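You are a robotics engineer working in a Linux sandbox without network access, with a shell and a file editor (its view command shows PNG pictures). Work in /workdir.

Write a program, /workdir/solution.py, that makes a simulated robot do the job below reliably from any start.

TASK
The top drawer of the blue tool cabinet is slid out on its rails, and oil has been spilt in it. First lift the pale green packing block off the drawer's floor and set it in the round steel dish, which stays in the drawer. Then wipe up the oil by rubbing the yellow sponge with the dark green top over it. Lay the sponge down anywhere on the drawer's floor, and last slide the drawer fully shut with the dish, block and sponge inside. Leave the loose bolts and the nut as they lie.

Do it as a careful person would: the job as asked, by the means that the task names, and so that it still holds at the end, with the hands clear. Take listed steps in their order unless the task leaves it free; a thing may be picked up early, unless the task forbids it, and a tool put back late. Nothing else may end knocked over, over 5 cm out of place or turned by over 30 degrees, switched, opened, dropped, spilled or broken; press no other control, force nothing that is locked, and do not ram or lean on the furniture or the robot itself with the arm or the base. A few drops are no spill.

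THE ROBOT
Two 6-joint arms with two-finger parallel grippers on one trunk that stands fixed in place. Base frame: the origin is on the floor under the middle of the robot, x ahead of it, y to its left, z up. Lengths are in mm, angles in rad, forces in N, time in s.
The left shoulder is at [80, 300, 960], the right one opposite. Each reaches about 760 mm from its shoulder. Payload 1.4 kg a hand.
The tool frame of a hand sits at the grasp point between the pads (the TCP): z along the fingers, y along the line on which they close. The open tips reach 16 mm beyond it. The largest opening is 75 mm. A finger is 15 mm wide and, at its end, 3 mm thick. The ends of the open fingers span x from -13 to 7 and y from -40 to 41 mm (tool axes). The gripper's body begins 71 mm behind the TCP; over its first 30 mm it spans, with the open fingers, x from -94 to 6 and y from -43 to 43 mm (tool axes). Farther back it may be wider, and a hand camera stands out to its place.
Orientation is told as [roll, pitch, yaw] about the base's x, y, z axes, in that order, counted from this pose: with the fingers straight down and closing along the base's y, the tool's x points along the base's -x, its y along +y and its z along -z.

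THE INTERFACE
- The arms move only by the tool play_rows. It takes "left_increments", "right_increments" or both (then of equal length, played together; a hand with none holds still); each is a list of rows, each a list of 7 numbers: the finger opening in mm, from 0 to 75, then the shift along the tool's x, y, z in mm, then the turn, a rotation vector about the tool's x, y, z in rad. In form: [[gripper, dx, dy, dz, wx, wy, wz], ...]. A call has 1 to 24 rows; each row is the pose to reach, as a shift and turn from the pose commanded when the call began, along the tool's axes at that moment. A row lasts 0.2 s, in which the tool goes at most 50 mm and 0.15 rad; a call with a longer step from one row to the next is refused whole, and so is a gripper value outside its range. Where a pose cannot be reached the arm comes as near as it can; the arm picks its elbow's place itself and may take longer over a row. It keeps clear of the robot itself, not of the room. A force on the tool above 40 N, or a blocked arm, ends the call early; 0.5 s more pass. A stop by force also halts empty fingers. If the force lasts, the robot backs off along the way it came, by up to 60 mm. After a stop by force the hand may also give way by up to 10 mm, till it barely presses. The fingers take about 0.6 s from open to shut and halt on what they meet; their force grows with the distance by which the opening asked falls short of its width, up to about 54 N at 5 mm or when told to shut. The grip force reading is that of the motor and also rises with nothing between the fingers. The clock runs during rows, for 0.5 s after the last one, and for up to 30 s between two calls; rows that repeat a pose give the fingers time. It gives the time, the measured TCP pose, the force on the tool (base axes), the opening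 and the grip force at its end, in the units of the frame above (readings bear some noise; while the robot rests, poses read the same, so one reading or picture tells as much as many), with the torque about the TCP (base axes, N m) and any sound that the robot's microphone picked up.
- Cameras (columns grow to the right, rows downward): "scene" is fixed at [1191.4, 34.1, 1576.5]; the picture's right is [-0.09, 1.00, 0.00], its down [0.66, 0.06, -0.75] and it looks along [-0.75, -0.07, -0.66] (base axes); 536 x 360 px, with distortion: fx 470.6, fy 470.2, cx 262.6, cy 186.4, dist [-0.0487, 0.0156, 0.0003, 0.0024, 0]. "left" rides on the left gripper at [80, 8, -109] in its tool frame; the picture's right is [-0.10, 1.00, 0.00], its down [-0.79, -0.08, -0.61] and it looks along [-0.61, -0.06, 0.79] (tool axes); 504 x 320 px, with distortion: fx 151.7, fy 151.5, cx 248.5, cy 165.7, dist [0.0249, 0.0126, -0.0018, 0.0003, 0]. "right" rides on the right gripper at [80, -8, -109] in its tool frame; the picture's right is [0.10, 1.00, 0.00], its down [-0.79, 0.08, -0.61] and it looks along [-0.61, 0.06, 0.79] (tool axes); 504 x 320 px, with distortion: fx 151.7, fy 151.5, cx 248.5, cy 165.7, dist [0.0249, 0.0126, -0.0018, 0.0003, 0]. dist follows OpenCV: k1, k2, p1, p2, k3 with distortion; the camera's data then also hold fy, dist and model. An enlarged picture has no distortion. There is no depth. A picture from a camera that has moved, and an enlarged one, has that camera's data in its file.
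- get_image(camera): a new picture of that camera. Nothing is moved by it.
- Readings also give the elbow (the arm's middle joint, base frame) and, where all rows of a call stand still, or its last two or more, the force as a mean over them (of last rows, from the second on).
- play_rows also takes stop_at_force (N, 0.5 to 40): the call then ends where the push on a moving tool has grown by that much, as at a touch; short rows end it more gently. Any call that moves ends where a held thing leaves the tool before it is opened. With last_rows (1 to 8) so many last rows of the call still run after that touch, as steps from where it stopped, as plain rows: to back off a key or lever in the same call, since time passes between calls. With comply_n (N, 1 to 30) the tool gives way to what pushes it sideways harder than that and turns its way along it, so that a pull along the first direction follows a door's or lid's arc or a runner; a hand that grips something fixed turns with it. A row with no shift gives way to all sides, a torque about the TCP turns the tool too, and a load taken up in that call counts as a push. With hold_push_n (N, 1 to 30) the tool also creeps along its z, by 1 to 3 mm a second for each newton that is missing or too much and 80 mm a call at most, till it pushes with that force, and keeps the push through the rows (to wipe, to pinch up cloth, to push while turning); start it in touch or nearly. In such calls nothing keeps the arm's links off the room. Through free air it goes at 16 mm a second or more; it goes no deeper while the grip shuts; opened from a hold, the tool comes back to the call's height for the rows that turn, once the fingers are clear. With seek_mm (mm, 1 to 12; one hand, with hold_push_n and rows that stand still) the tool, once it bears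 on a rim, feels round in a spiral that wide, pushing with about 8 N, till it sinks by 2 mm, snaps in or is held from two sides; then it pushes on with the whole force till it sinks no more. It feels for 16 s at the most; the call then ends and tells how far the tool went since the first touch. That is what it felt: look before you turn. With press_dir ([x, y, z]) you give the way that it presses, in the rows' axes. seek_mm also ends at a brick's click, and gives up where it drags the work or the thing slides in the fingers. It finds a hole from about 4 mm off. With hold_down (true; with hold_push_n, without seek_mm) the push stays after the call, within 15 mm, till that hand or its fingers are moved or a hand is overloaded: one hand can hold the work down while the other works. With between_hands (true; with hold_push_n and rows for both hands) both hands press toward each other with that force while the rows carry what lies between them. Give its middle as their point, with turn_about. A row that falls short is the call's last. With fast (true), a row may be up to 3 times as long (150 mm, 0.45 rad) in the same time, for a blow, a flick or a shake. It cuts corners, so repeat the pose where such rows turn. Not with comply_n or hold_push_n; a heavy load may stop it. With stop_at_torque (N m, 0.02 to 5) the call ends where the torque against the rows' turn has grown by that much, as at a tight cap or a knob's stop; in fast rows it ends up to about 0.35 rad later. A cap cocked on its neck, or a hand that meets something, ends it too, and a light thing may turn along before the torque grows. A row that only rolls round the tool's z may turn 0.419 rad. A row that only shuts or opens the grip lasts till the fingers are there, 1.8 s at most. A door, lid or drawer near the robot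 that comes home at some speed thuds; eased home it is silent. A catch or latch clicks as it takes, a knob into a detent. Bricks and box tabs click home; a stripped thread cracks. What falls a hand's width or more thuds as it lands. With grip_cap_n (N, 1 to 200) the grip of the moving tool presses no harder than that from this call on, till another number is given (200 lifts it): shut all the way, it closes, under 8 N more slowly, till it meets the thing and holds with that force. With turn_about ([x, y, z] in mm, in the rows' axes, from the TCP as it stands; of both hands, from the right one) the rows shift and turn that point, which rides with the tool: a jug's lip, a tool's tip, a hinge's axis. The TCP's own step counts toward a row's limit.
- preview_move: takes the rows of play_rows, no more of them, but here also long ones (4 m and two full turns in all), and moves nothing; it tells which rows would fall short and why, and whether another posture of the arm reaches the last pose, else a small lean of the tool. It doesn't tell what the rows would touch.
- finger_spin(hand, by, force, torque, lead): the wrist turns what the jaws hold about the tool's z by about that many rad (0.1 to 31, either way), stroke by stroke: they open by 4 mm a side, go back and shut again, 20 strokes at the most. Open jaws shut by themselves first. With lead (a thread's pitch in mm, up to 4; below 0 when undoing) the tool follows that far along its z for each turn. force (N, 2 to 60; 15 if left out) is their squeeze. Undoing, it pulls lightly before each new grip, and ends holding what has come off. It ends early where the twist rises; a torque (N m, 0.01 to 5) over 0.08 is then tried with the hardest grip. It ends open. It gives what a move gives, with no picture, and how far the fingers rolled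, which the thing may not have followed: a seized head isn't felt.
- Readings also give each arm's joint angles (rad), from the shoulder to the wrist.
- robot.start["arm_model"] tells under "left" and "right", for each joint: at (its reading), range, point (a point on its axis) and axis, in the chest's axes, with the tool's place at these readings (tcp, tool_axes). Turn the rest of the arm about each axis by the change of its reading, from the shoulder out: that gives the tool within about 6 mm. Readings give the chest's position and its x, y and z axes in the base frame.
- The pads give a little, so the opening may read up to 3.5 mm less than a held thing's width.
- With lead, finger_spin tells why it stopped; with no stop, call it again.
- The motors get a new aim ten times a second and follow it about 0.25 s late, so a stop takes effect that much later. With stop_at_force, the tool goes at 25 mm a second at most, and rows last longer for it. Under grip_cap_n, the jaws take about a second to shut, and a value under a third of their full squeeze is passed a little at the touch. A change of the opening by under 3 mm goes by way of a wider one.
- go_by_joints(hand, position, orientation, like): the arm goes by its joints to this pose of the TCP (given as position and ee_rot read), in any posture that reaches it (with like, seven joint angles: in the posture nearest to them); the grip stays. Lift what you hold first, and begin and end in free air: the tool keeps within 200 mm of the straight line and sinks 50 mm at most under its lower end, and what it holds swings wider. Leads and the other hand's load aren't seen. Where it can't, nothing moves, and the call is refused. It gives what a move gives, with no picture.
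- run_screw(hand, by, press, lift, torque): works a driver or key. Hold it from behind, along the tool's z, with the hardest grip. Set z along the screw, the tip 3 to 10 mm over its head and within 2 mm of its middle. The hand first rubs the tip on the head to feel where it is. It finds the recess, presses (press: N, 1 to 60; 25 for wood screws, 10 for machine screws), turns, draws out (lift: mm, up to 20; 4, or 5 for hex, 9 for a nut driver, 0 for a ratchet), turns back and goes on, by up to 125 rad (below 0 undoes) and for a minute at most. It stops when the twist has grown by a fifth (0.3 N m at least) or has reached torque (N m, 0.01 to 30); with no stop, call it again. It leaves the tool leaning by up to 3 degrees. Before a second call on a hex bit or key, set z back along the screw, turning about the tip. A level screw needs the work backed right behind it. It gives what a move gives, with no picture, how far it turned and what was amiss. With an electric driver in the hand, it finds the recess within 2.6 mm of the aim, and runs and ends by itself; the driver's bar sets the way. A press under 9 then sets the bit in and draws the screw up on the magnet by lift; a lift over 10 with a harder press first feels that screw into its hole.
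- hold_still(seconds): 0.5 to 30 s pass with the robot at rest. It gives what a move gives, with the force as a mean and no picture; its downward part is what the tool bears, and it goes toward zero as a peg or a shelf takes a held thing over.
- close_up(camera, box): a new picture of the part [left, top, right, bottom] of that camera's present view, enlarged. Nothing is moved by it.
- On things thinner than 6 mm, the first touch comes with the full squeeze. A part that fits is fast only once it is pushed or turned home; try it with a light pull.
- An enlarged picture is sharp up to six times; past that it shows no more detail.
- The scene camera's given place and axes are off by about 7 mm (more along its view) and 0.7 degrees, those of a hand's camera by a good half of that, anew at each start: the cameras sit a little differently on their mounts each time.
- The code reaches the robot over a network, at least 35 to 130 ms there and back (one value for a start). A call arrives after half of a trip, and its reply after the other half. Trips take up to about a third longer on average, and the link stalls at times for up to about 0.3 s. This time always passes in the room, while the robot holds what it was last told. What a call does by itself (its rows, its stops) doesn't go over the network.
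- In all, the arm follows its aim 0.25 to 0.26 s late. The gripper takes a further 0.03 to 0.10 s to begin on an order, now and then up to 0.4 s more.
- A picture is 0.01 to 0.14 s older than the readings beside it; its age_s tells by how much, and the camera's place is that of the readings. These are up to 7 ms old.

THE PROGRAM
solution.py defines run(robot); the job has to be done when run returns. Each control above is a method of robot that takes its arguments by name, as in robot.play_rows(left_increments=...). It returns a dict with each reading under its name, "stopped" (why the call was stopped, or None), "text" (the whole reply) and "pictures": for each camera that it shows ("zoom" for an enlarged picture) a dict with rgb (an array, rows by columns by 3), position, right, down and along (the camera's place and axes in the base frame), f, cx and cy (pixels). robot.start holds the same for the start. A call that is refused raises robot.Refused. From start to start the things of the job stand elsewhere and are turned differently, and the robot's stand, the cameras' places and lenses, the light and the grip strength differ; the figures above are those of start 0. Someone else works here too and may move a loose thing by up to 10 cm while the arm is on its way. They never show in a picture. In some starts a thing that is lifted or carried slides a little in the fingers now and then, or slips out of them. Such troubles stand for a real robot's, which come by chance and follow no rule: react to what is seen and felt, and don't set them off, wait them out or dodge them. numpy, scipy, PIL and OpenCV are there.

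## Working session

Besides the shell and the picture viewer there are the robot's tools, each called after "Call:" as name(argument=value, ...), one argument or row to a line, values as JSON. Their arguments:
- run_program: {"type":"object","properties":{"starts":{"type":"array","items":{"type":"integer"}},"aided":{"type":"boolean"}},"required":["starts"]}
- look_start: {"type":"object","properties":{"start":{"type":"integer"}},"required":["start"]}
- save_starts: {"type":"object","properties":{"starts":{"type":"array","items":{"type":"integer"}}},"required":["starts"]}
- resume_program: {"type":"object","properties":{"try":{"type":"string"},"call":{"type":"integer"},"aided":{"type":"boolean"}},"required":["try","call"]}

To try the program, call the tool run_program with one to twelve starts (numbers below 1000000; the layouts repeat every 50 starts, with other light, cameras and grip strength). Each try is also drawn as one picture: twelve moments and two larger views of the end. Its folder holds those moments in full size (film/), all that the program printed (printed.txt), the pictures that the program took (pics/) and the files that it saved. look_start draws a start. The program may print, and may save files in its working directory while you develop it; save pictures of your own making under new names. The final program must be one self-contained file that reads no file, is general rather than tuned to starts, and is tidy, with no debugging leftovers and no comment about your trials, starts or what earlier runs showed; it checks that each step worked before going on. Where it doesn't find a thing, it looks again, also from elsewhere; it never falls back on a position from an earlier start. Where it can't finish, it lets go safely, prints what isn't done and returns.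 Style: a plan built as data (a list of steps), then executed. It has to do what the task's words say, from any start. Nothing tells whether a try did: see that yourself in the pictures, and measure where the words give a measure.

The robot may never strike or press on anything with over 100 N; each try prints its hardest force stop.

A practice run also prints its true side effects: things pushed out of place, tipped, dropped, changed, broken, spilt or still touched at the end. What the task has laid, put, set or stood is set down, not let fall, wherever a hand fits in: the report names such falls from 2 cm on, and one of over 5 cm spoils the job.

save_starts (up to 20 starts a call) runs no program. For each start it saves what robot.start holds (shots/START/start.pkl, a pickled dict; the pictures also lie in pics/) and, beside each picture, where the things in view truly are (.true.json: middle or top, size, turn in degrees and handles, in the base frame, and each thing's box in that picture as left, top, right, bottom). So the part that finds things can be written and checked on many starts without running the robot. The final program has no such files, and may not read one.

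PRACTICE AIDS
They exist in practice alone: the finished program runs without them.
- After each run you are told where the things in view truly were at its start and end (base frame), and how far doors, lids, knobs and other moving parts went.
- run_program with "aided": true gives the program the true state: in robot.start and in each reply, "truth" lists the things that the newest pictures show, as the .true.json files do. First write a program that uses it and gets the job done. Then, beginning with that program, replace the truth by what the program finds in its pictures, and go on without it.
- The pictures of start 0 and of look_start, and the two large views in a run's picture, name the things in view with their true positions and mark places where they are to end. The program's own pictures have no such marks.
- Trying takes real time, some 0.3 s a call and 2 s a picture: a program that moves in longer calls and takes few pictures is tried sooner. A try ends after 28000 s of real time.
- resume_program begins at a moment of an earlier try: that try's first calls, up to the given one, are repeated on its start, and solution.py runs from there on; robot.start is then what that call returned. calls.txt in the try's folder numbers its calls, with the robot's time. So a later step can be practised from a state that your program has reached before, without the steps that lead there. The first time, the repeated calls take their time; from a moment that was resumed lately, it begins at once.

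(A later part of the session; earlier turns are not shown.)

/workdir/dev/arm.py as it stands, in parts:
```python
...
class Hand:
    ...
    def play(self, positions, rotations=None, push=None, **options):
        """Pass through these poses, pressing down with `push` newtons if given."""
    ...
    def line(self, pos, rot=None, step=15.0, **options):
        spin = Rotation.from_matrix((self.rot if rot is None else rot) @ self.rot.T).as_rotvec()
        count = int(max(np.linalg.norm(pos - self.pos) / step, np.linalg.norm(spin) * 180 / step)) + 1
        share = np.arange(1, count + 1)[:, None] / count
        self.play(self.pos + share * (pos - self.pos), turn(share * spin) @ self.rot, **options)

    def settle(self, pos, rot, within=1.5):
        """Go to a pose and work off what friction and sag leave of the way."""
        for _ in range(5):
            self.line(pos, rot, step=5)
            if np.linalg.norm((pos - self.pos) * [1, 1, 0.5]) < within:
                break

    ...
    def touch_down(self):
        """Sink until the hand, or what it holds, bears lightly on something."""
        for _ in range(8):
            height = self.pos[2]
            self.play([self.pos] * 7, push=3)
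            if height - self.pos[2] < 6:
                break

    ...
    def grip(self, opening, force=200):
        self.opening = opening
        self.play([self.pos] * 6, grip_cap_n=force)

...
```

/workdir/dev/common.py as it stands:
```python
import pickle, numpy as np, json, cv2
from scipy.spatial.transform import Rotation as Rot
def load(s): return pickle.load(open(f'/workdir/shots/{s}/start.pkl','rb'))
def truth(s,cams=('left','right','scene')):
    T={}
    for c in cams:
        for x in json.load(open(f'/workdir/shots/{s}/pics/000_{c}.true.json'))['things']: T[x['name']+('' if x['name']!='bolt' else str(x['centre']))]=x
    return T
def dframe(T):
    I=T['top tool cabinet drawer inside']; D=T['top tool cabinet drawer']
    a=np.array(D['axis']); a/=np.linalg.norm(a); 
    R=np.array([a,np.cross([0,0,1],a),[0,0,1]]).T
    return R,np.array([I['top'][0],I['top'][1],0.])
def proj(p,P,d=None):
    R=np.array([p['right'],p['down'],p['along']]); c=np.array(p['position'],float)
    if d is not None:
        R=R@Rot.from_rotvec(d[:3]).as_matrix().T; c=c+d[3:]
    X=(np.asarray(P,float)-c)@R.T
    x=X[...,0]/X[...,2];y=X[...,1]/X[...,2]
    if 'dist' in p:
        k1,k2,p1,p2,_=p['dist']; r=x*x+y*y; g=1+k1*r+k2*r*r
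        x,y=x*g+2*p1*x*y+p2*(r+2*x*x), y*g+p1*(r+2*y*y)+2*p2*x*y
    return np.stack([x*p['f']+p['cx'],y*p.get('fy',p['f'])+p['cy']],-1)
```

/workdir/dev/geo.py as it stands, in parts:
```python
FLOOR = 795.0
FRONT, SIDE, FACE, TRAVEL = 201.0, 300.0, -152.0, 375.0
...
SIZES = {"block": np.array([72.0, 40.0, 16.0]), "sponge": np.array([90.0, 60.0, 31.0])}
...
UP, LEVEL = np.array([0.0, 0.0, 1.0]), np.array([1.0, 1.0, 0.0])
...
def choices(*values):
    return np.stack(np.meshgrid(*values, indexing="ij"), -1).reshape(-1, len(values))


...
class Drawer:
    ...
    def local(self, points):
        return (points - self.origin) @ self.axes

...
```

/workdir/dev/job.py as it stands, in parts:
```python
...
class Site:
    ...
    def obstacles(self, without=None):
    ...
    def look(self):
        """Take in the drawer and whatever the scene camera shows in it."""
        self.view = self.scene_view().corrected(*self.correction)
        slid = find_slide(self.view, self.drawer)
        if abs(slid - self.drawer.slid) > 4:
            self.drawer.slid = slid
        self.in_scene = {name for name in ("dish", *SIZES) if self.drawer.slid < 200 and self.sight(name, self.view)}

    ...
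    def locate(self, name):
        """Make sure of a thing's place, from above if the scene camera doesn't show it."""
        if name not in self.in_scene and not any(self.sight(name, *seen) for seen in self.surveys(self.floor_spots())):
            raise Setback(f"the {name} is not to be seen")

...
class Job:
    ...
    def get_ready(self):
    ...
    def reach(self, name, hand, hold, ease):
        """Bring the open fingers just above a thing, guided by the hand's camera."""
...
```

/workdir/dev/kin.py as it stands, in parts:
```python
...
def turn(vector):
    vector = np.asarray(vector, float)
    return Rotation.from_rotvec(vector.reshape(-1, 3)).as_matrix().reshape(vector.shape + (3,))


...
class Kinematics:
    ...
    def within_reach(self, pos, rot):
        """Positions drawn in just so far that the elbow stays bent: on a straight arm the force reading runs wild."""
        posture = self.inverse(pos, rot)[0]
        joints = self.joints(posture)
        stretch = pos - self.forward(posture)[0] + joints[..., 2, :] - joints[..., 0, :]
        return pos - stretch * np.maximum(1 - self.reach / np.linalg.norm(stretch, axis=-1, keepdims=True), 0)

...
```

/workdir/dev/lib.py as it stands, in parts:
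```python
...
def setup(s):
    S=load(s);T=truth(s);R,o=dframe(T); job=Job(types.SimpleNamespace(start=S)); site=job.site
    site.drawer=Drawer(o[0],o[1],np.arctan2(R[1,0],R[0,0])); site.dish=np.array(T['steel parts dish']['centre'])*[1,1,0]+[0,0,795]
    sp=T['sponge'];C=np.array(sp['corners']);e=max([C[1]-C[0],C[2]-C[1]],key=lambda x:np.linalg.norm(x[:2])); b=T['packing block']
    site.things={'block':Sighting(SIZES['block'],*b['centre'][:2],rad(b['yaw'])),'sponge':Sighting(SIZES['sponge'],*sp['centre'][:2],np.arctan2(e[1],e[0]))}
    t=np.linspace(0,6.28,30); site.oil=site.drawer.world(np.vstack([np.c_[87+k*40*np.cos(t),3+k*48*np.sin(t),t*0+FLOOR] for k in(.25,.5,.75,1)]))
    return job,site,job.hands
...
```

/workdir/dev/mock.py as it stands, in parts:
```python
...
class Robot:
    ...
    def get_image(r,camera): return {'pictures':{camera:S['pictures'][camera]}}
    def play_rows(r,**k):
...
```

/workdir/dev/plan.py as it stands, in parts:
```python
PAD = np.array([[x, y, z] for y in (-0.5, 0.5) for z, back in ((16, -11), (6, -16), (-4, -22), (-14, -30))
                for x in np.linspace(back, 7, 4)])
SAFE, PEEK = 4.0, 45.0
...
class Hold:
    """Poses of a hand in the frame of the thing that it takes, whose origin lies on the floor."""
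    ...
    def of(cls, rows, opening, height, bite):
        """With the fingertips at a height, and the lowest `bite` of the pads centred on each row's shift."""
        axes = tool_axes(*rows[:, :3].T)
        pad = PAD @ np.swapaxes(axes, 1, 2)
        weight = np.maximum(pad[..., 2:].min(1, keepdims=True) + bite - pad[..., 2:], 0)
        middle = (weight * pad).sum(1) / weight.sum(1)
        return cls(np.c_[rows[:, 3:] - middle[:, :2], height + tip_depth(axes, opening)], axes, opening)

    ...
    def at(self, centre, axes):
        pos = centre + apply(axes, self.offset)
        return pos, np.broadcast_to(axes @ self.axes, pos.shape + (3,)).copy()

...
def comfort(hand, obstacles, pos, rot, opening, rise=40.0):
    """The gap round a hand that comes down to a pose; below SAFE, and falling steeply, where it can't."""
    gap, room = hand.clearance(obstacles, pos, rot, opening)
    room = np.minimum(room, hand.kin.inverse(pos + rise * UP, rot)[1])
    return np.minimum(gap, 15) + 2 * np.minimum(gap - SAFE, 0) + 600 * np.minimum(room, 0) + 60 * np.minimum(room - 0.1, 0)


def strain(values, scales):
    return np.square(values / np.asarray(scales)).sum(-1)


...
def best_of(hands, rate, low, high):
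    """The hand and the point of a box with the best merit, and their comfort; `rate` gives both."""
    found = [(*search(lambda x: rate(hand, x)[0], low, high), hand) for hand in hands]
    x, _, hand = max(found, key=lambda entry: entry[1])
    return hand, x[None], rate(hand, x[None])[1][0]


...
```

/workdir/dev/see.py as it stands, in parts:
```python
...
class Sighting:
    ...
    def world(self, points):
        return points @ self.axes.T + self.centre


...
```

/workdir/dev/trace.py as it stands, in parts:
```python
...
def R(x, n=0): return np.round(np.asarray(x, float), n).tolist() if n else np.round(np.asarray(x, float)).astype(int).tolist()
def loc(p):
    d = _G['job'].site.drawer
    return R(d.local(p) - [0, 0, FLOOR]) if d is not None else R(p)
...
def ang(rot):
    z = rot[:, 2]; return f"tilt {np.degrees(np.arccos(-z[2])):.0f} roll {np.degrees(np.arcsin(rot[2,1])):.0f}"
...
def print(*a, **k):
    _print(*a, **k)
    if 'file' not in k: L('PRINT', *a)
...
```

```bash
cd /workdir/runs; python - <<'E'
import cv2,glob,numpy as np
ims=[]
for r in ('015_start18','015_start41'):
    fs=sorted(glob.glob(r+'/pics/*right.png')); fs=[fs[2],fs[len(fs)*2//3],fs[-2]]
    for f in fs:
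        im=cv2.resize(cv2.imread(f)[20:260,72:432],(480,320)); cv2.putText(im,f,(4,16),0,.5,(0,0,255),1); ims.append(im)
cv2.imwrite('../dev/v.png',np.vstack([np.hstack(ims[:3]),np.hstack(ims[3:])]))
E
head -24 015_start18/printed.txt | cut -c1-110
```

```text
75 [ 23. -10.] [12.6, 0.0, 5.1, 36.1, 22.3]
mover [0. 0.]
  shut 200 [-0.1, -1, 0.1] hand [-1. -2.  7.] sponge [-1.  0.  1.] -10 8.7 51.2 [-2.8  0.1  2.2] 375.0
  pull hand [  2. -16.   1.] sponge [-0. -4.  0.] -6 8.0 45.5 [ 4.4 -3.4  0.8] 375.0
  pull hand [  6. -34.   8.] sponge [  4. -13.   3.] 0 8.0 46.0 [16.2 -3.9 -2.6] 375.0
  pull hand [  3. -53.  17.] sponge [  4. -21.   9.] 1 8.0 45.8 [  7.9 -21.4  -5.8] 375.0
    stopped in row 9 (right hand): the arm was blocked; the c
  pull hand [  4. -56.  24.] sponge [  4. -21.  13.] 1 7.6 45.2 [ 16.2 -18.3  -5.7] 375.0
    stopped in row 8 (right hand): the arm was blocked; the c
    stopped in row 9 (right hand): the arm was blocked; the c
    stopped in row 9 (right hand): the arm was blocked; the c
    stopped in row 9 (right hand): the arm was blocked; the c
    stopped in row 9 (right hand): the arm was blocked; the c
    stopped in row 9 (right hand): the arm was blocked; the c
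  pull hand [  1. -96.  30.] sponge [  1. -19.  14.] 6 0.4 4.7 [ 12.  -17.   -5.4] 375.0
[[669.0, -139.0, 839.0], [592.0, -125.0, 845.0], [643.0, -244.0, 833.0], [707.0, -237.0, 826.0]]
  shut 200 [-0.1, 0, 1] hand [-0. -2.  5.] sponge [-4.  2.  6.] -10 5.7 34.1 [-0.9 -0.2  1.1] 374.9
  pull hand [ 1. -1. 25.] sponge [-1.  4. 17.] -9 3.8 55.4 [-5.  -2.2 -3.2] 374.9
  pull hand [ 0.  2. 54.] sponge [ 0.  6. 30.] -11 3.8 54.9 [12.5  4.  -3.9] 374.9
  pull hand [ 1.  3. 74.] sponge [-3.  8. 39.] -13 2.3 55.2 [17.9  3.7 -8.1] 374.9
  pull hand [ 1.  2. 92.] sponge [-3.  8. 49.] -12 2.3 54.4 [  8.4  -4.2 -12.6] 374.9
  pull hand [  2.  -0. 119.] sponge [-4.  8. 63.] -8 2.3 55.1 [ 24.2  -0.2 -15.4] 374.8
    stopped in row 6 (right hand): the force on the tool pass
  pull hand [  5.   4. 111.] sponge [-1. 10. 60.] -9 2.3 55.1 [ -3.6  -8.7 -19. ] 374.9
```

View /workdir/dev/v.png

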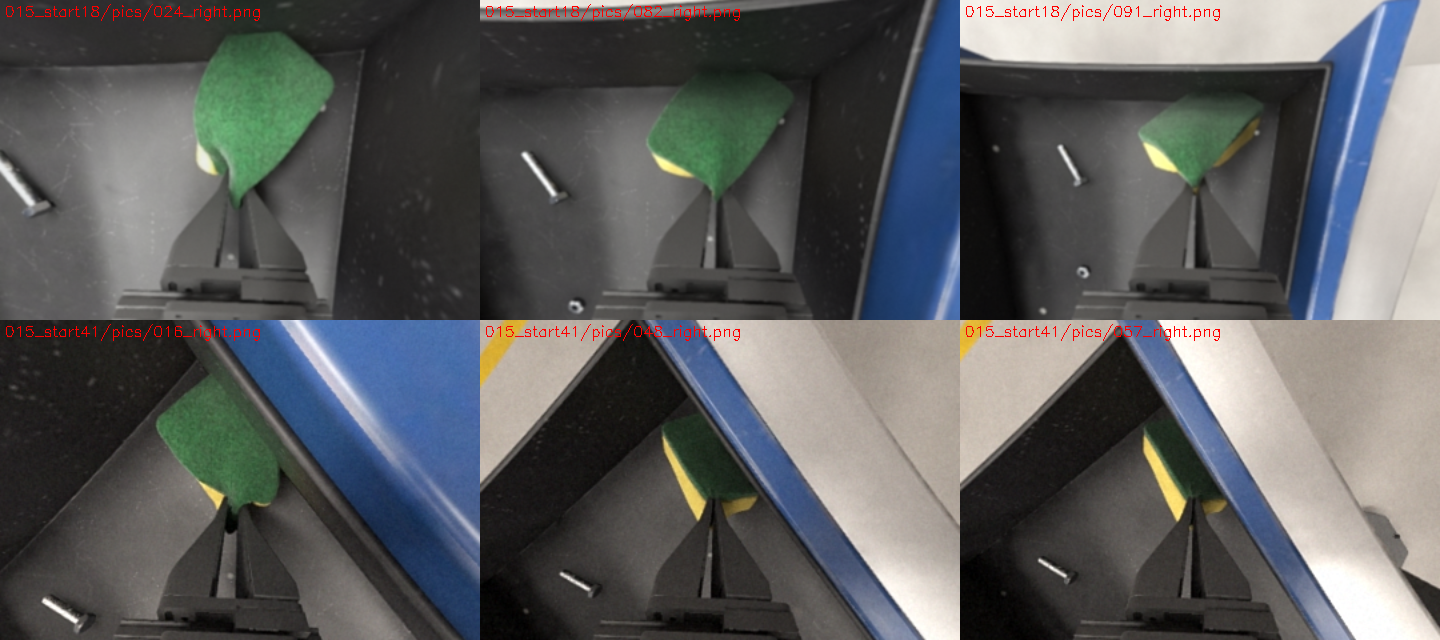

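```bash
cd /workdir/dev; cat build.sh; cat > e16.py <<'E'

def run(robot):
    job = Job(robot); job.get_ready(); site = job.site; site.look(); d = site.drawer
    def T():
        robot.get_image(camera='scene'); r = robot.get_image(camera=job.hand.side); t = {t['name']: t for t in r['truth']}.get('sponge')
        return loc(np.array(t['centre'])) if t else None
    site.locate('sponge'); s = site.things['sponge']; cs = d.local(s.world(choices([-43, 43], [-28, 28], [0])))
    depth = cs[:, :2] - [FRONT, SIDE]; k, ax = np.unravel_index(depth.argmax(), depth.shape); A = cs[k].copy(); A[ax] = [FRONT, SIDE][ax]; A = d.world(A) + 15 * UP; n = -d.axes[:, ax]
    away = (s.centre - A) @ s.axes[:, :2]; off = np.sign(away) * [18, 6]
    holds = lambda x: Hold.of(x + np.r_[0, 0, 0, off], 44.0, 10, 2)
    def rate(hand, x):
        ob = site.obstacles('sponge'); pos, rot = holds(x).at(s.centre, s.axes)
        e = comfort(hand, ob, pos, rot, 45.0); top = np.minimum(comfort(hand, ob, 0 * pos + A + 150 * UP + 10 * n, rot, 10.0, 70), 10)
        return e + 4 * np.minimum(e - 5, 0) + 0.3 * top - strain(x[:, 1:], [0.6, 0.15, 8, 4]), e
    span = np.array([np.pi, 1.1, 0.5, 16, 10]); hand, x, e = best_of(job.hands, rate, -span, span)
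    pos, rot = job.reach('sponge', hand, holds(x)[0], max(e, 4)); hand.grip(44.0)
    hand.settle(pos + 24 * UP, rot, 2); hand.touch_down(); hand.play([hand.pos] * 12, push=12); z = hand.pos[2] - pos[2]
    hand.opening = 0.0; hand.play([hand.pos] * 10, push=10, grip_cap_n=200)
    print('A', loc(A), hand.side, f'e{e:.0f}', ang(rot), R(x[0, 3:]), 'z', round(z), 'w', hand.width, T())
    def turned(p):
        def rate(hand, x):
            r = turn(x) @ rot; e = comfort(hand, site.obstacles('sponge'), np.tile(p, (len(x), 1)), r, 10.0, 10); return e + 4 * np.minimum(e - 8, 0) - strain(x, 0.3), e
        _, x, e = best_of([hand], rate, [-0.9] * 3, [0.9] * 3); return turn(x[0]) @ rot
    r0 = np.linalg.norm(hand.pos - A); side = (hand.pos - A) * LEVEL
    for share, h in [(0.8, 0.6 * r0 + 10), (0.5, r0 + 10), (0.15, r0 + 40), (0, r0 + 65), (0, r0 + 90), (0, r0 + 115), (0, r0 + 140), (0, r0 + 165)]:
        p = A + share * side + h * UP; note = ''
        if p[2] - hand.pos[2] > 50: p[2] = hand.pos[2] + 50
        try: hand.line(p, turned(p), step=4); hand.play([hand.pos] * 0 + [p] * 0 + [hand.pos] * 8) if 0 else robot.hold_still(seconds=3)
        except Setback as err: note = str(err)[45:75]
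        print(' ', R((hand.pos - A) @ d.axes), 'lag', R((p - hand.pos) @ d.axes), 'w', hand.width, 'Fz', round(hand.force[2]), T(), note)
        if hand.width < 0.5: break
E
sh build.sh trace.py e16.py
```

```text
cd /workdir/dev; cat kin.py geo.py see.py arm.py plan.py job.py $@ > ../solution.py; python -m py_compile ../solution.py && rm -rf ../__pycache__; wc -l ../solution.py
1539 ../solution.py
```

Call:
run_program(
  starts=[18,43,9],
  aided=true,
)

```text
start 18: the program ran to its end; ended at 61 s after 36 calls; force stops 0; side effects: sponge is still touched; sponge was laid on the spill, not wiped over it; picture: runs/034_start18/film.png
truly, at the start (base frame, mm): packing block middle [414.0, 16.0, 803.0], turned -136.0 degrees; steel parts dish middle [366.0, 158.0, 816.0], turned -144.0 degrees; sponge middle [668.0, -203.0, 812.0]; top tool cabinet drawer inside top [577.0, 68.0, 795.0], turned -45.0 degrees; top tool cabinet drawer middle [506.0, -3.0, 838.0], slid to 375.0 (shut 0.0, open 375.0); bolt middle [568.0, 185.0, 803.0], turned -41.0 degrees; nut middle [656.0, 78.0, 799.0], turned -25.0 degrees; index card middle [658.0, 375.0, 961.0], turned -45.0 degrees; second tool cabinet drawer middle [771.0, 262.0, 687.0], slid to 0.0 (shut 0.0, open 375.0); plastic cup middle [806.0, 240.0, 1010.0], turned -45.0 degrees
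truly, at the end (base frame, mm): packing block middle [418.0, 19.0, 803.0], turned -136.0 degrees; steel parts dish middle [370.0, 162.0, 816.0], turned -144.0 degrees; sponge middle [682.0, -196.0, 810.0]; top tool cabinet drawer inside top [581.0, 71.0, 795.0], turned -45.0 degrees; top tool cabinet drawer middle [509.0, 0.0, 838.0], slid to 370.0 (shut 0.0, open 375.0); bolt middle [776.0, -37.0, 803.0], turned -16.0 degrees; nut middle [659.0, 81.0, 799.0], turned -25.0 degrees; bolt middle [571.0, 189.0, 803.0], turned -41.0 degrees; index card middle [658.0, 375.0, 961.0], turned -45.0 degrees
truly, parts that move: top tool cabinet drawer slides from 0 (shut) to 375 (open) mm: 375 at the start, 370 to 375 on the way, 370 at the end; second tool cabinet drawer slides from 0 (shut) to 375 (open) mm: 0 at the start, 0 to 0 on the way, 0 at the end
A [127, 300, 15] right e5 tilt 43 roll -22 [11, -7] z 11 w 0.0 [102, 253, 15]
  [-15, -60, 28] lag [2, 8, 25] w 0.0 Fz 7 [103, 253, 15]

start 43: the program ran to its end; ended at 65 s after 38 calls; force stops 0; side effects: sponge is still touched; sponge was laid on the spill, not wiped over it; picture: runs/034_start43/film.png
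truly, at the start (base frame, mm): packing block middle [413.0, 10.0, 803.0], turned 64.0 degrees; steel parts dish middle [358.0, 161.0, 816.0], turned -112.0 degrees; sponge middle [664.0, -206.0, 811.0]; top tool cabinet drawer inside top [577.0, 68.0, 795.0], turned -45.0 degrees; top tool cabinet drawer middle [506.0, -3.0, 838.0], slid to 375.0 (shut 0.0, open 375.0); bolt middle [568.0, 185.0, 803.0], turned -41.0 degrees; index card middle [658.0, 375.0, 961.0], turned -45.0 degrees; nut middle [656.0, 78.0, 799.0], turned -25.0 degrees; plastic cup middle [806.0, 240.0, 1010.0], turned -45.0 degrees; second tool cabinet drawer middle [771.0, 262.0, 687.0], slid to 0.0 (shut 0.0, open 375.0)
truly, at the end (base frame, mm): packing block middle [413.0, 10.0, 803.0], turned 64.0 degrees; steel parts dish middle [358.0, 161.0, 816.0], turned -112.0 degrees; sponge middle [680.0, -202.0, 810.0]; top tool cabinet drawer inside top [577.0, 68.0, 795.0], turned -45.0 degrees; top tool cabinet drawer middle [506.0, -3.0, 838.0], slid to 374.8 (shut 0.0, open 375.0); bolt middle [773.0, -41.0, 803.0], turned -16.0 degrees; nut middle [656.0, 78.0, 799.0], turned -25.0 degrees; bolt middle [568.0, 185.0, 803.0], turned -41.0 degrees; index card middle [658.0, 375.0, 961.0], turned -45.0 degrees
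truly, parts that move: top tool cabinet drawer slides from 0 (shut) to 375 (open) mm: 375 at the start, 374.8 to 375 on the way, 374.8 at the end; second tool cabinet drawer slides from 0 (shut) to 375 (open) mm: 0 at the start, 0 to 0 on the way, 0 at the end
A [155, 300, 15] right e8 tilt 41 roll -22 [15, -3] z 1 w 0.0 [115, 270, 16]
  [-46, -53, 19] lag [4, 8, 38] w 0.0 Fz 4 [116, 270, 15]

start 9: the program crashed; ended at 34 s after 18 calls; force stops 0; side effects: sponge was laid on the spill, not wiped over it; picture: runs/034_start9/film.png
truly, at the start (base frame, mm): packing block middle [440.0, 1.0, 803.0], turned 167.0 degrees; steel parts dish middle [338.0, 133.0, 816.0], turned 165.0 degrees; sponge middle [601.0, -192.0, 811.0]; top tool cabinet drawer inside top [577.0, 68.0, 795.0], turned -45.0 degrees; top tool cabinet drawer middle [506.0, -3.0, 838.0], slid to 375.0 (shut 0.0, open 375.0); bolt middle [568.0, 185.0, 803.0], turned -41.0 degrees; nut middle [656.0, 78.0, 799.0], turned -25.0 degrees; index card middle [658.0, 375.0, 961.0], turned -45.0 degrees; second tool cabinet drawer middle [771.0, 262.0, 687.0], slid to 0.0 (shut 0.0, open 375.0); plastic cup middle [806.0, 240.0, 1010.0], turned -45.0 degrees
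truly, at the end (base frame, mm): packing block middle [440.0, 1.0, 803.0], turned 167.0 degrees; steel parts dish middle [338.0, 133.0, 816.0], turned 165.0 degrees; sponge middle [601.0, -192.0, 811.0]; top tool cabinet drawer inside top [577.0, 68.0, 795.0], turned -45.0 degrees; top tool cabinet drawer middle [506.0, -3.0, 838.0], slid to 375.0 (shut 0.0, open 375.0); bolt middle [772.0, -41.0, 803.0], turned -16.0 degrees; nut middle [656.0, 78.0, 799.0], turned -25.0 degrees; index card middle [658.0, 375.0, 961.0], turned -45.0 degrees; bolt middle [568.0, 185.0, 803.0], turned -41.0 degrees
truly, parts that move: top tool cabinet drawer slides from 0 (shut) to 375 (open) mm: 375 at the start, 375 to 375 on the way, 375 at the end; second tool cabinet drawer slides from 0 (shut) to 375 (open) mm: 0 at the start, 0 to 0 on the way, 0 at the end
Traceback (most recent call last):
  File "solution.py", line 1524, in run
    pos, rot = job.reach('sponge', hand, holds(x)[0], max(e, 4)); hand.grip(44.0)
               ~~~~~~~~~^^^^^^^^^^^^^^^^^^^^^^^^^^^^^^^^^^^^^^^^
  File "solution.py", line 1211, in reach
    if self.resight(name, 32) is None:
       ~~~~~~~~~~~~^^^^^^^^^^
  File "solution.py", line 1196, in resight
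    raise Setback(f"the {name} no longer lies as it did")
<run_path>.Setback: the sponge no longer lies as it did
```

```bash
cd /workdir; grep -E "find sponge|register" runs/034_start9/log.txt runs/034_start43/log.txt | cut -c10-120; python - <<'E'
import cv2,glob,numpy as np
ims=[]
for f in [sorted(glob.glob('runs/034_start9/pics/*scene.png'))[-1],sorted(glob.glob('runs/034_start9/pics/*right.png'))[-1],sorted(glob.glob('runs/034_start43/pics/*right.png'))[-2]]:
    im=cv2.imread(f); im=cv2.resize(im if 'scene' in f else im[20:260,72:432],(480,320)); ims.append(im)
cv2.imwrite('dev/v.png',np.hstack(ims))
E
```

```text
start9/log.txt:[26]  find sponge ([168, 200, 0], -75, '')
start9/log.txt:[34]  find sponge ([173, 214, 0], 13, '')
start43/log.txt:[25]  find sponge ([133, 255, 0], 32, '')
start43/log.txt:[36]  find sponge ([127, 262, 0], 34, '')
start43/log.txt:[36]  register right [9.3, -0.4, 0.0] [9.3, -0.4, 0.0]
start43/log.txt:[43]  find sponge ([133, 256, 0], 34, '')
start43/log.txt:[43]  register right [1.0, -0.6, 0.0] [10.4, -1.0, 0.0]
```

View /workdir/dev/v.png

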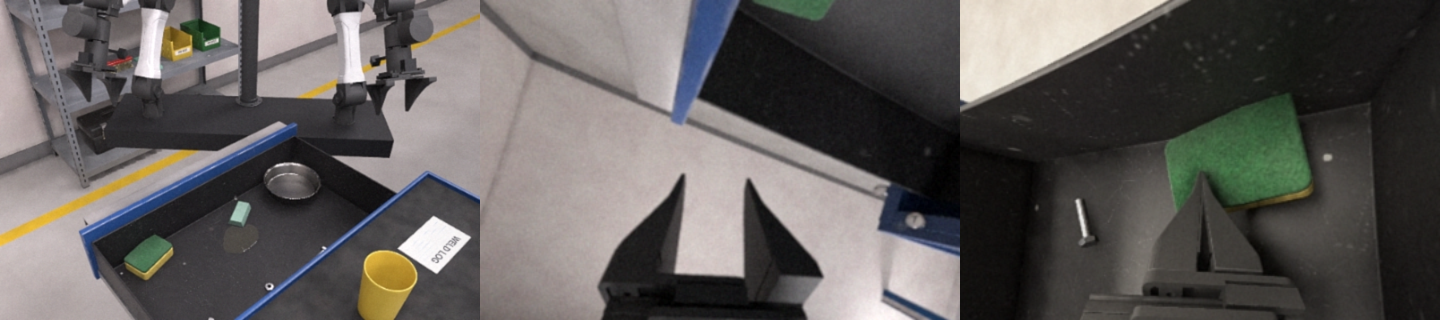

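```bash
cd /workdir/dev; cat > pinch1.py <<'E'

def plan_pinch(hands, site, opening=60.0):
    thing, obstacles = site.things["sponge"], site.obstacles("sponge")
    def holds(x):
        return Hold.of(x, opening, 6, 24)
    def rate(hand, x):
        hold = holds(x)
        pads = hold.offset[:, None] + PAD * [1, opening + 2, 1] @ np.swapaxes(hold.axes, 1, 2)
        beyond = np.abs(pads[..., :2]) - SIZES["sponge"][:2] / 2
        clear = np.maximum(np.linalg.norm(np.maximum(beyond, 0), axis=-1) + np.minimum(beyond.max(-1), 0), pads[..., 2] - 30).min(1)
        bite = (SIZES["sponge"][:2] / 2 - np.abs(x[:, 3:])).min(1)
        ease = np.minimum(comfort(hand, obstacles, *hold.at(thing.centre, thing.axes), opening), clear + 4)
        return ease + 4 * np.minimum(ease - SAFE - 1, 0) + 2 * np.minimum(bite, 16) + 4 * np.minimum(bite - 9, 0) - strain(x[:, 1:3], [0.6, 0.3]), ease
    span = np.array([np.pi, 1.1, 0.6, 45, 30]); hand, x, ease = best_of(hands, rate, -span, span)
    return hand, holds(x)[0], ease, x[0]
E
cat > z4.py <<'E'
from lib import *
exec(open('pinch1.py').read())
for s in (1,9,41,18,29,37,43):
    job,site,H=setup(s)
    for op in (50.,75.):
        h,hold,e,x=plan_pinch(H,site,op); t=site.things['sponge']; pos,rot=hold.at(t.centre,t.axes)
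        print(s,op,h.side,f'e{e:.0f} tilt {deg(np.arccos(-rot[2,2])):.0f} roll {deg(x[2]):.0f}',x[3:].round(),site.drawer.local(t.world(np.r_[x[3:],0]))[:2].round())
E
OMP_NUM_THREADS=1 python z4.py
```

```text
1 50.0 right e4 tilt 40 roll -23 [-33. -18.] [141. 167.]
1 75.0 right e4 tilt 54 roll -18 [-30.  14.] [126. 196.]
9 50.0 right e-5 tilt 54 roll -17 [-22. -15.] [147. 218.]
9 75.0 left e-0 tilt 64 roll -34 [ 34. -21.] [156. 162.]
41 50.0 right e4 tilt 56 roll -27 [-29.  14.] [151. 200.]
41 75.0 right e5 tilt 60 roll -28 [-35.  20.] [144. 197.]
18 50.0 right e3 tilt 43 roll -26 [-29. -10.] [123. 226.]
18 75.0 right e7 tilt 40 roll -26 [-29.  -3.] [116. 229.]
29 50.0 right e5 tilt 40 roll 29 [-29. -14.] [ 77. 240.]
29 75.0 right e10 tilt 23 roll -23 [-28. -14.] [ 77. 241.]
37 50.0 right e3 tilt 43 roll -26 [-29. -11.] [125. 224.]
37 75.0 right e6 tilt 42 roll -28 [-29.  -4.] [120. 229.]
43 50.0 right e4 tilt 36 roll -23 [-35. -21.] [114. 219.]
43 75.0 right e6 tilt 37 roll -24 [-29. -14.] [115. 228.]
```

```bash
cd /workdir/dev; python - <<'E'
s=open('e16.py').read()
i=s.index("    away = ");j=s.index("    print('A'")
s=s[:i]+'''    hand, hold, e, x = plan_pinch(job.hands, site, 68.0); x = x[None]
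    pos, rot = job.reach('sponge', hand, hold, max(e, 4))
    hand.line(pos + 8 * UP, rot, step=5); hand.settle(pos, rot, 2); z = hand.pos[2] - pos[2]
    hand.grip(0.0); hand.grip(0.0)
'''+s[j:]
open('e16.py','w').write(s)
E
sh build.sh trace.py pinch1.py e16.py
```

```text
1548 ../solution.py
```

Call:
run_program(
  starts=[29,43,1],
  aided=true,
)

```text
start 29: the program ran to its end; ended at 117 s after 71 calls; force stops 0; side effects: sponge is still touched; sponge was laid on the spill, not wiped over it; picture: runs/035_start29/film.png
truly, at the start (base frame, mm): packing block middle [453.0, 152.0, 803.0], turned 73.0 degrees; steel parts dish middle [506.0, 299.0, 816.0], turned 15.0 degrees; sponge middle [510.0, -176.0, 811.0]; top tool cabinet drawer inside top [606.0, 90.0, 795.0], turned -90.0 degrees; top tool cabinet drawer middle [505.0, 90.0, 838.0], slid to 375.0 (shut 0.0, open 375.0); bolt middle [682.0, 180.0, 803.0], turned -86.0 degrees; nut middle [669.0, 41.0, 799.0], turned -70.0 degrees; bolt middle [667.0, -125.0, 803.0], turned -61.0 degrees; index card middle [880.0, 250.0, 961.0], turned -90.0 degrees
truly, at the end (base frame, mm): packing block middle [453.0, 152.0, 803.0], turned 73.0 degrees; steel parts dish middle [506.0, 299.0, 816.0], turned 15.0 degrees; sponge middle [479.0, -236.0, 1029.0]; top tool cabinet drawer inside top [606.0, 90.0, 795.0], turned -90.0 degrees; top tool cabinet drawer middle [505.0, 90.0, 838.0], slid to 375.0 (shut 0.0, open 375.0); bolt middle [667.0, -125.0, 803.0], turned -61.0 degrees; nut middle [669.0, 41.0, 799.0], turned -70.0 degrees
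truly, parts that move: top tool cabinet drawer slides from 0 (shut) to 375 (open) mm: 375 at the start, 374.8 to 375 on the way, 375 at the end
A [124, 300, 15] left e12 tilt 56 roll -27 [28, 13] z 3 w 8.0 [84, 268, 18]
  [-36, -53, 29] lag [4, 9, 24] w 8.0 Fz 0 [86, 269, 20] 
  [-26, -45, 44] lag [6, 18, 35] w 8.0 Fz -3 [93, 272, 29] 
  [-62, -49, 97] lag [56, 40, -3] w 8.0 Fz -8 [43, 265, 80] 
  [-66, -45, 112] lag [66, 45, 26] w 8.0 Fz -4 [42, 268, 92]  hand): the arm was blocked (h
  [-56, -33, 134] lag [56, 33, 28] w 7.6 Fz -8 [47, 275, 107] 
  [-9, -20, 173] lag [9, 20, 11] w 7.6 Fz 1 [105, 302, 166]  hand): the arm was blocked; t
  [-1, -1, 191] lag [1, 1, 21] w 7.6 Fz -2 [114, 322, 186] 
  [1, 1, 239] lag [-1, -1, -1] w 7.6 Fz -3 [116, 326, 234]

start 43: the program ran to its end; ended at 106 s after 64 calls; force stops 0; side effects: sponge is still touched; sponge was laid on the spill, not wiped over it; picture: runs/035_start43/film.png
truly, at the start (base frame, mm): packing block middle [413.0, 10.0, 803.0], turned 64.0 degrees; steel parts dish middle [358.0, 161.0, 816.0], turned -112.0 degrees; sponge middle [664.0, -206.0, 811.0]; top tool cabinet drawer inside top [577.0, 68.0, 795.0], turned -45.0 degrees; top tool cabinet drawer middle [506.0, -3.0, 838.0], slid to 375.0 (shut 0.0, open 375.0); bolt middle [568.0, 185.0, 803.0], turned -41.0 degrees; index card middle [658.0, 375.0, 961.0], turned -45.0 degrees; nut middle [656.0, 78.0, 799.0], turned -25.0 degrees; plastic cup middle [806.0, 240.0, 1010.0], turned -45.0 degrees; second tool cabinet drawer middle [771.0, 262.0, 687.0], slid to 0.0 (shut 0.0, open 375.0)
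truly, at the end (base frame, mm): packing block middle [413.0, 10.0, 803.0], turned 64.0 degrees; steel parts dish middle [358.0, 161.0, 816.0], turned -112.0 degrees; sponge middle [670.0, -224.0, 858.0]; top tool cabinet drawer inside top [577.0, 68.0, 795.0], turned -45.0 degrees; top tool cabinet drawer middle [506.0, -3.0, 838.0], slid to 375.0 (shut 0.0, open 375.0); bolt middle [773.0, -41.0, 803.0], turned -16.0 degrees; nut middle [656.0, 78.0, 799.0], turned -25.0 degrees; index card middle [658.0, 375.0, 961.0], turned -45.0 degrees; bolt middle [568.0, 185.0, 803.0], turned -41.0 degrees
truly, parts that move: top tool cabinet drawer slides from 0 (shut) to 375 (open) mm: 375 at the start, 374.9 to 375 on the way, 375 at the end; second tool cabinet drawer slides from 0 (shut) to 375 (open) mm: 0 at the start, 0 to 0 on the way, 0 at the end
A [155, 300, 15] right e5 tilt 34 roll -22 [27, 15] z 1 w 1.6 [122, 265, 17]
  [-25, -69, 26] lag [0, 11, 33] w 1.2 Fz -2 [125, 267, 20] 
  [-20, -49, 68] lag [4, 12, 8] w 1.6 Fz -2 [129, 279, 50] 
  [4, -27, 92] lag [-8, 17, 26] w 1.6 Fz -5 [140, 284, 66] 
  [5, -42, 87] lag [-5, 42, 55] w 1.2 Fz -1 [143, 276, 64] ht hand): the arm was blocked;
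  [3, -22, 101] lag [-3, 22, 36] w 1.6 Fz -5 [141, 286, 73] 
  [2, -41, 86] lag [-2, 41, 66] w 1.2 Fz -1 [141, 277, 63] ht hand): the arm was blocked;
  [2, -22, 99] lag [-2, 22, 36] w 1.6 Fz -6 [140, 286, 72] 
  [2, -41, 85] lag [-2, 41, 64] w 1.2 Fz -1 [140, 277, 63] ht hand): the arm was blocked;

start 1: the program ran to its end; ended at 120 s after 72 calls; force stops 2, the hardest at 40 N; side effects: cabinet drawer4 is still touched; sponge is still touched; sponge was laid on the spill, not wiped over it; picture: runs/035_start1/film.png
truly, at the start (base frame, mm): packing block middle [444.0, 24.0, 803.0], turned 109.0 degrees; steel parts dish middle [377.0, 185.0, 816.0], turned -98.0 degrees; sponge middle [606.0, -186.0, 811.0]; top tool cabinet drawer inside top [577.0, 68.0, 795.0], turned -45.0 degrees; top tool cabinet drawer middle [506.0, -3.0, 838.0], slid to 375.0 (shut 0.0, open 375.0); bolt middle [568.0, 185.0, 803.0], turned -41.0 degrees; nut middle [656.0, 78.0, 799.0], turned -25.0 degrees; index card middle [658.0, 375.0, 961.0], turned -45.0 degrees; second tool cabinet drawer middle [771.0, 262.0, 687.0], slid to 0.0 (shut 0.0, open 375.0); plastic cup middle [806.0, 240.0, 1010.0], turned -45.0 degrees
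truly, at the end (base frame, mm): packing block middle [444.0, 24.0, 803.0], turned 109.0 degrees; steel parts dish middle [377.0, 185.0, 816.0], turned -98.0 degrees; sponge middle [616.0, -191.0, 817.0]; top tool cabinet drawer inside top [577.0, 68.0, 795.0], turned -45.0 degrees; top tool cabinet drawer middle [506.0, -3.0, 838.0], slid to 375.0 (shut 0.0, open 375.0); bolt middle [773.0, -41.0, 803.0], turned -16.0 degrees; nut middle [656.0, 78.0, 799.0], turned -25.0 degrees; bolt middle [568.0, 185.0, 803.0], turned -41.0 degrees
truly, parts that move: top tool cabinet drawer slides from 0 (shut) to 375 (open) mm: 375 at the start, 374.6 to 375 on the way, 375 at the end; second tool cabinet drawer slides from 0 (shut) to 375 (open) mm: 0 at the start, 0 to 0 on the way, 0 at the end
A [201, 198, 15] left e6 tilt 61 roll -34 [30, 15] z -2 w 2.7 [163, 204, 20]
  [-58, -36, 32] lag [7, 4, 25] w 2.7 Fz -1 [165, 207, 27] 
  [-39, -27, 66] lag [7, 7, 17] w 2.9 Fz -2 [176, 210, 47] 
  [-81, -36, 32] lag [72, 30, 84] w 2.9 Fz -15 [151, 205, 24] 
  [-75, -36, 33] lag [75, 36, 49] w 2.7 Fz -3 [156, 206, 26] hand): the arm was blocked (ha
  [-75, -36, 13] lag [75, 36, 70] w 2.6 Fz -2 [158, 206, 16] hand): the force on the tool p
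  [-76, -20, 16] lag [76, 20, 47] w 2.7 Fz 2 [157, 214, 18] 
  [-72, -28, 11] lag [72, 28, 55] w 2.6 Fz -1 [161, 212, 17] hand): the force on the tool p
  [-71, -19, 26] lag [71, 19, 35] w 2.6 Fz 2 [159, 215, 22]
```

```bash
cd /workdir; python - <<'E'
import cv2,glob,numpy as np
ims=[]
S=sorted(glob.glob('runs/035_start29/pics/*scene.png'))[-9:];H=sorted(glob.glob('runs/035_start29/pics/*left.png'))[-9:]
for i in (1,2,3,5,6,7): ims.append(cv2.resize(cv2.imread(H[i])[0:260,72:432],(300,217)))
for i in (1,2,3,5,6,7): ims.append(cv2.resize(cv2.imread(S[i])[80:297,0:300],(300,217)))
S=sorted(glob.glob('runs/035_start43/pics/*scene.png'))[-9:];H=sorted(glob.glob('runs/035_start43/pics/*right.png'))[-9:]
for i in (2,3,5): ims+=[cv2.resize(cv2.imread(H[i])[0:260,72:432],(300,217)),cv2.resize(cv2.imread(S[i])[80:297,0:300],(300,217))]
cv2.imwrite('dev/v.png',np.vstack([np.hstack(ims[i:i+6]) for i in (0,6,12)]))
E
grep -E "play" runs/035_start43/log.txt | tail -8 | cut -c1-200
```

```text
[56]    play r 11   [130, 231, 41] err [0, -11, -33] w 1.2 F [0, 1, -2] 
[65]    play r 17   [135, 251, 83] err [-4, -12, -8] w 1.6 F [-5, 1, -2] 
[73]    play r 19   [159, 273, 108] err [8, -17, -26] w 1.6 F [2, 5, -5] 
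[81]    play r 15   [160, 258, 102] err [5, -42, -55] w 1.2 F [-3, 2, -1] the right arm stopped: stopped in row 15 (right hand): the arm was blocked; the commanded pose is now the measured one
[86]    play r 17   [158, 278, 116] err [3, -22, -36] w 1.6 F [-5, 3, -5] 
[94]    play r 14   [157, 259, 101] err [2, -41, -66] w 1.2 F [-5, 1, -1] the right arm stopped: stopped in row 14 (right hand): the arm was blocked; the commanded pose is now the measured one
[98]    play r 17   [157, 278, 114] err [2, -22, -36] w 1.6 F [-13, 1, -6] 
[106]    play r 14   [157, 259, 100] err [2, -41, -64] w 1.2 F [-5, 0, -1] the right arm stopped: stopped in row 14 (right hand): the arm was blocked; the commanded pose is now the measured one
```

View /workdir/dev/v.png

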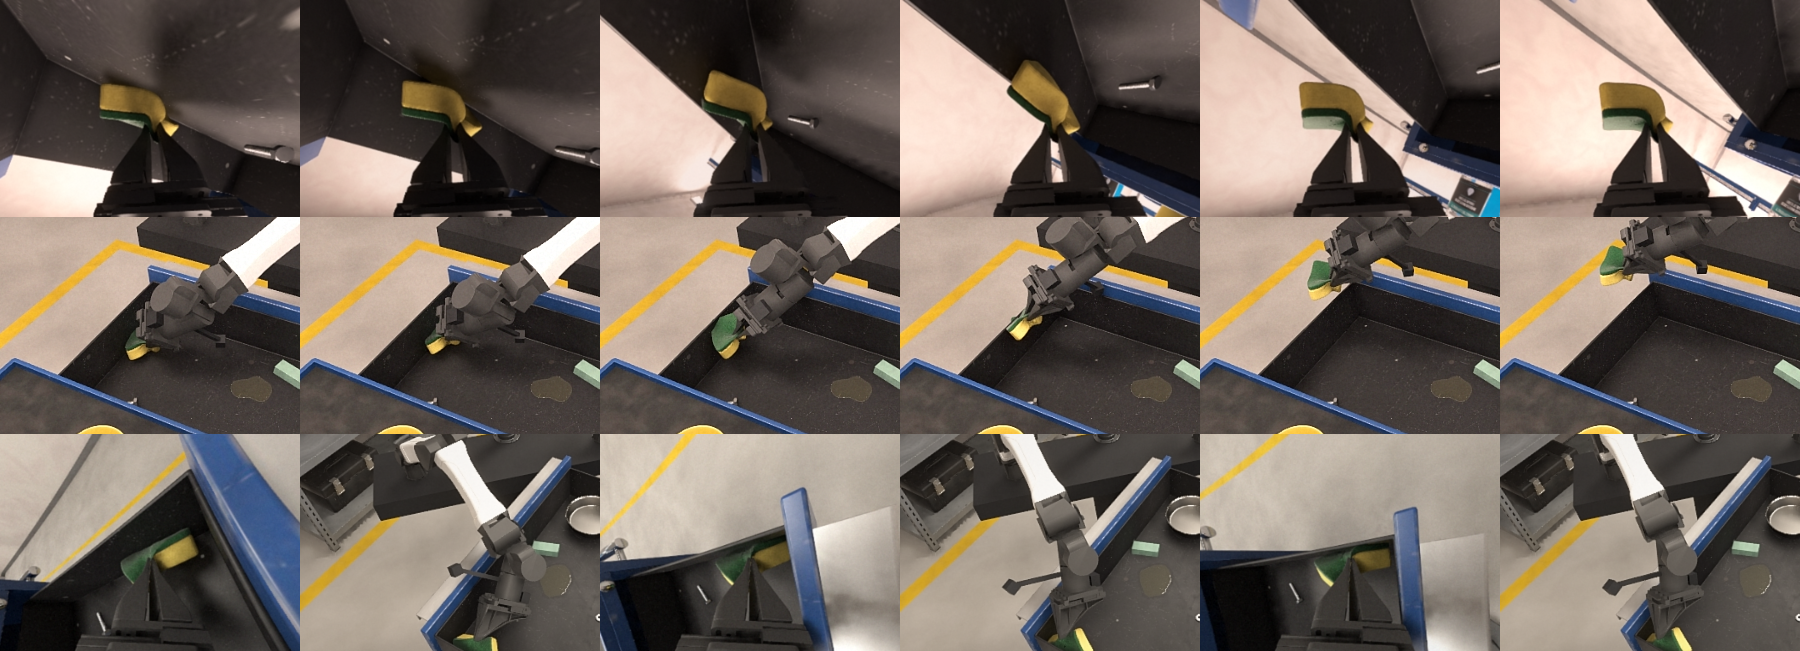

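```bash
cd /workdir/dev; python - <<'E'
s=open('pinch1.py').read()
s=s.replace("- strain(x[:, 1:3], [0.6, 0.3]), ease","- strain(x[:, 1:3], [0.6, 0.3]) - 80 * np.maximum(np.arccos(-hold.axes[:, 2, 2]) - 0.9, 0), ease").replace("ease, x[0]\n","ease, x[0], rate(hand, x)[0][0]\n")
open('pinch1.py','w').write(s)
s=open('e16.py').read()
s=s.replace("hand, hold, e, x = plan_pinch(job.hands, site, 68.0)","hand, hold, e, x, _ = max((plan_pinch(job.hands, site, o) for o in (50., 70.)), key=lambda p: p[-1])")
i=s.index("    for share, h in")
s=s[:i]+'''    def say(tag, note=''): print(' ', tag, R((hand.pos - A) @ d.axes), 'w', hand.width, 'F', R(hand.force @ d.axes), T(), note)
    for share, h in [(0.8, 0.6 * r0 + 10), (0.45, r0 + 15)]:
        p = A + share * side + h * UP; hand.line(p, turned(p), step=4)
    say('arc'); along = d.axes[:, 1 - ax]; r = turned(A + 130 * UP + 12 * n)
    for k, f in enumerate([8, 12, 12, 16, 16, 20, 20, 25, 25, 25]):
        note = ''; here = hand.pos; fix = (A + 12 * n - here) * LEVEL; fix *= min(1, 15 / np.linalg.norm(fix)); t = np.arange(1, 25)[:, None] / 24
        spin = Rotation.from_matrix(r @ hand.rot.T).as_rotvec()
        P = here + t * fix + 35 * np.sin(2 * np.pi * t) * along; Q = turn(t * spin * 0.5) @ hand.rot; P = hand.kin.within_reach(P, Q)
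        rows = np.c_[np.zeros(24), (P - here) @ hand.rot, Rotation.from_matrix(hand.rot.T @ Q).as_rotvec()]
        rep = robot.play_rows(**{hand.side + '_increments': rows.tolist()}, hold_push_n=f, press_dir=(UP @ hand.rot).tolist()); hand.note(rep)
        say(f, (rep['stopped'] or '')[30:70])
        if hand.width < 0.3 or hand.pos[2] > FLOOR + 230: break
'''
open('e16.py','w').write(s)
E
sh build.sh trace.py pinch1.py e16.py
```

```text
1553 ../solution.py
```

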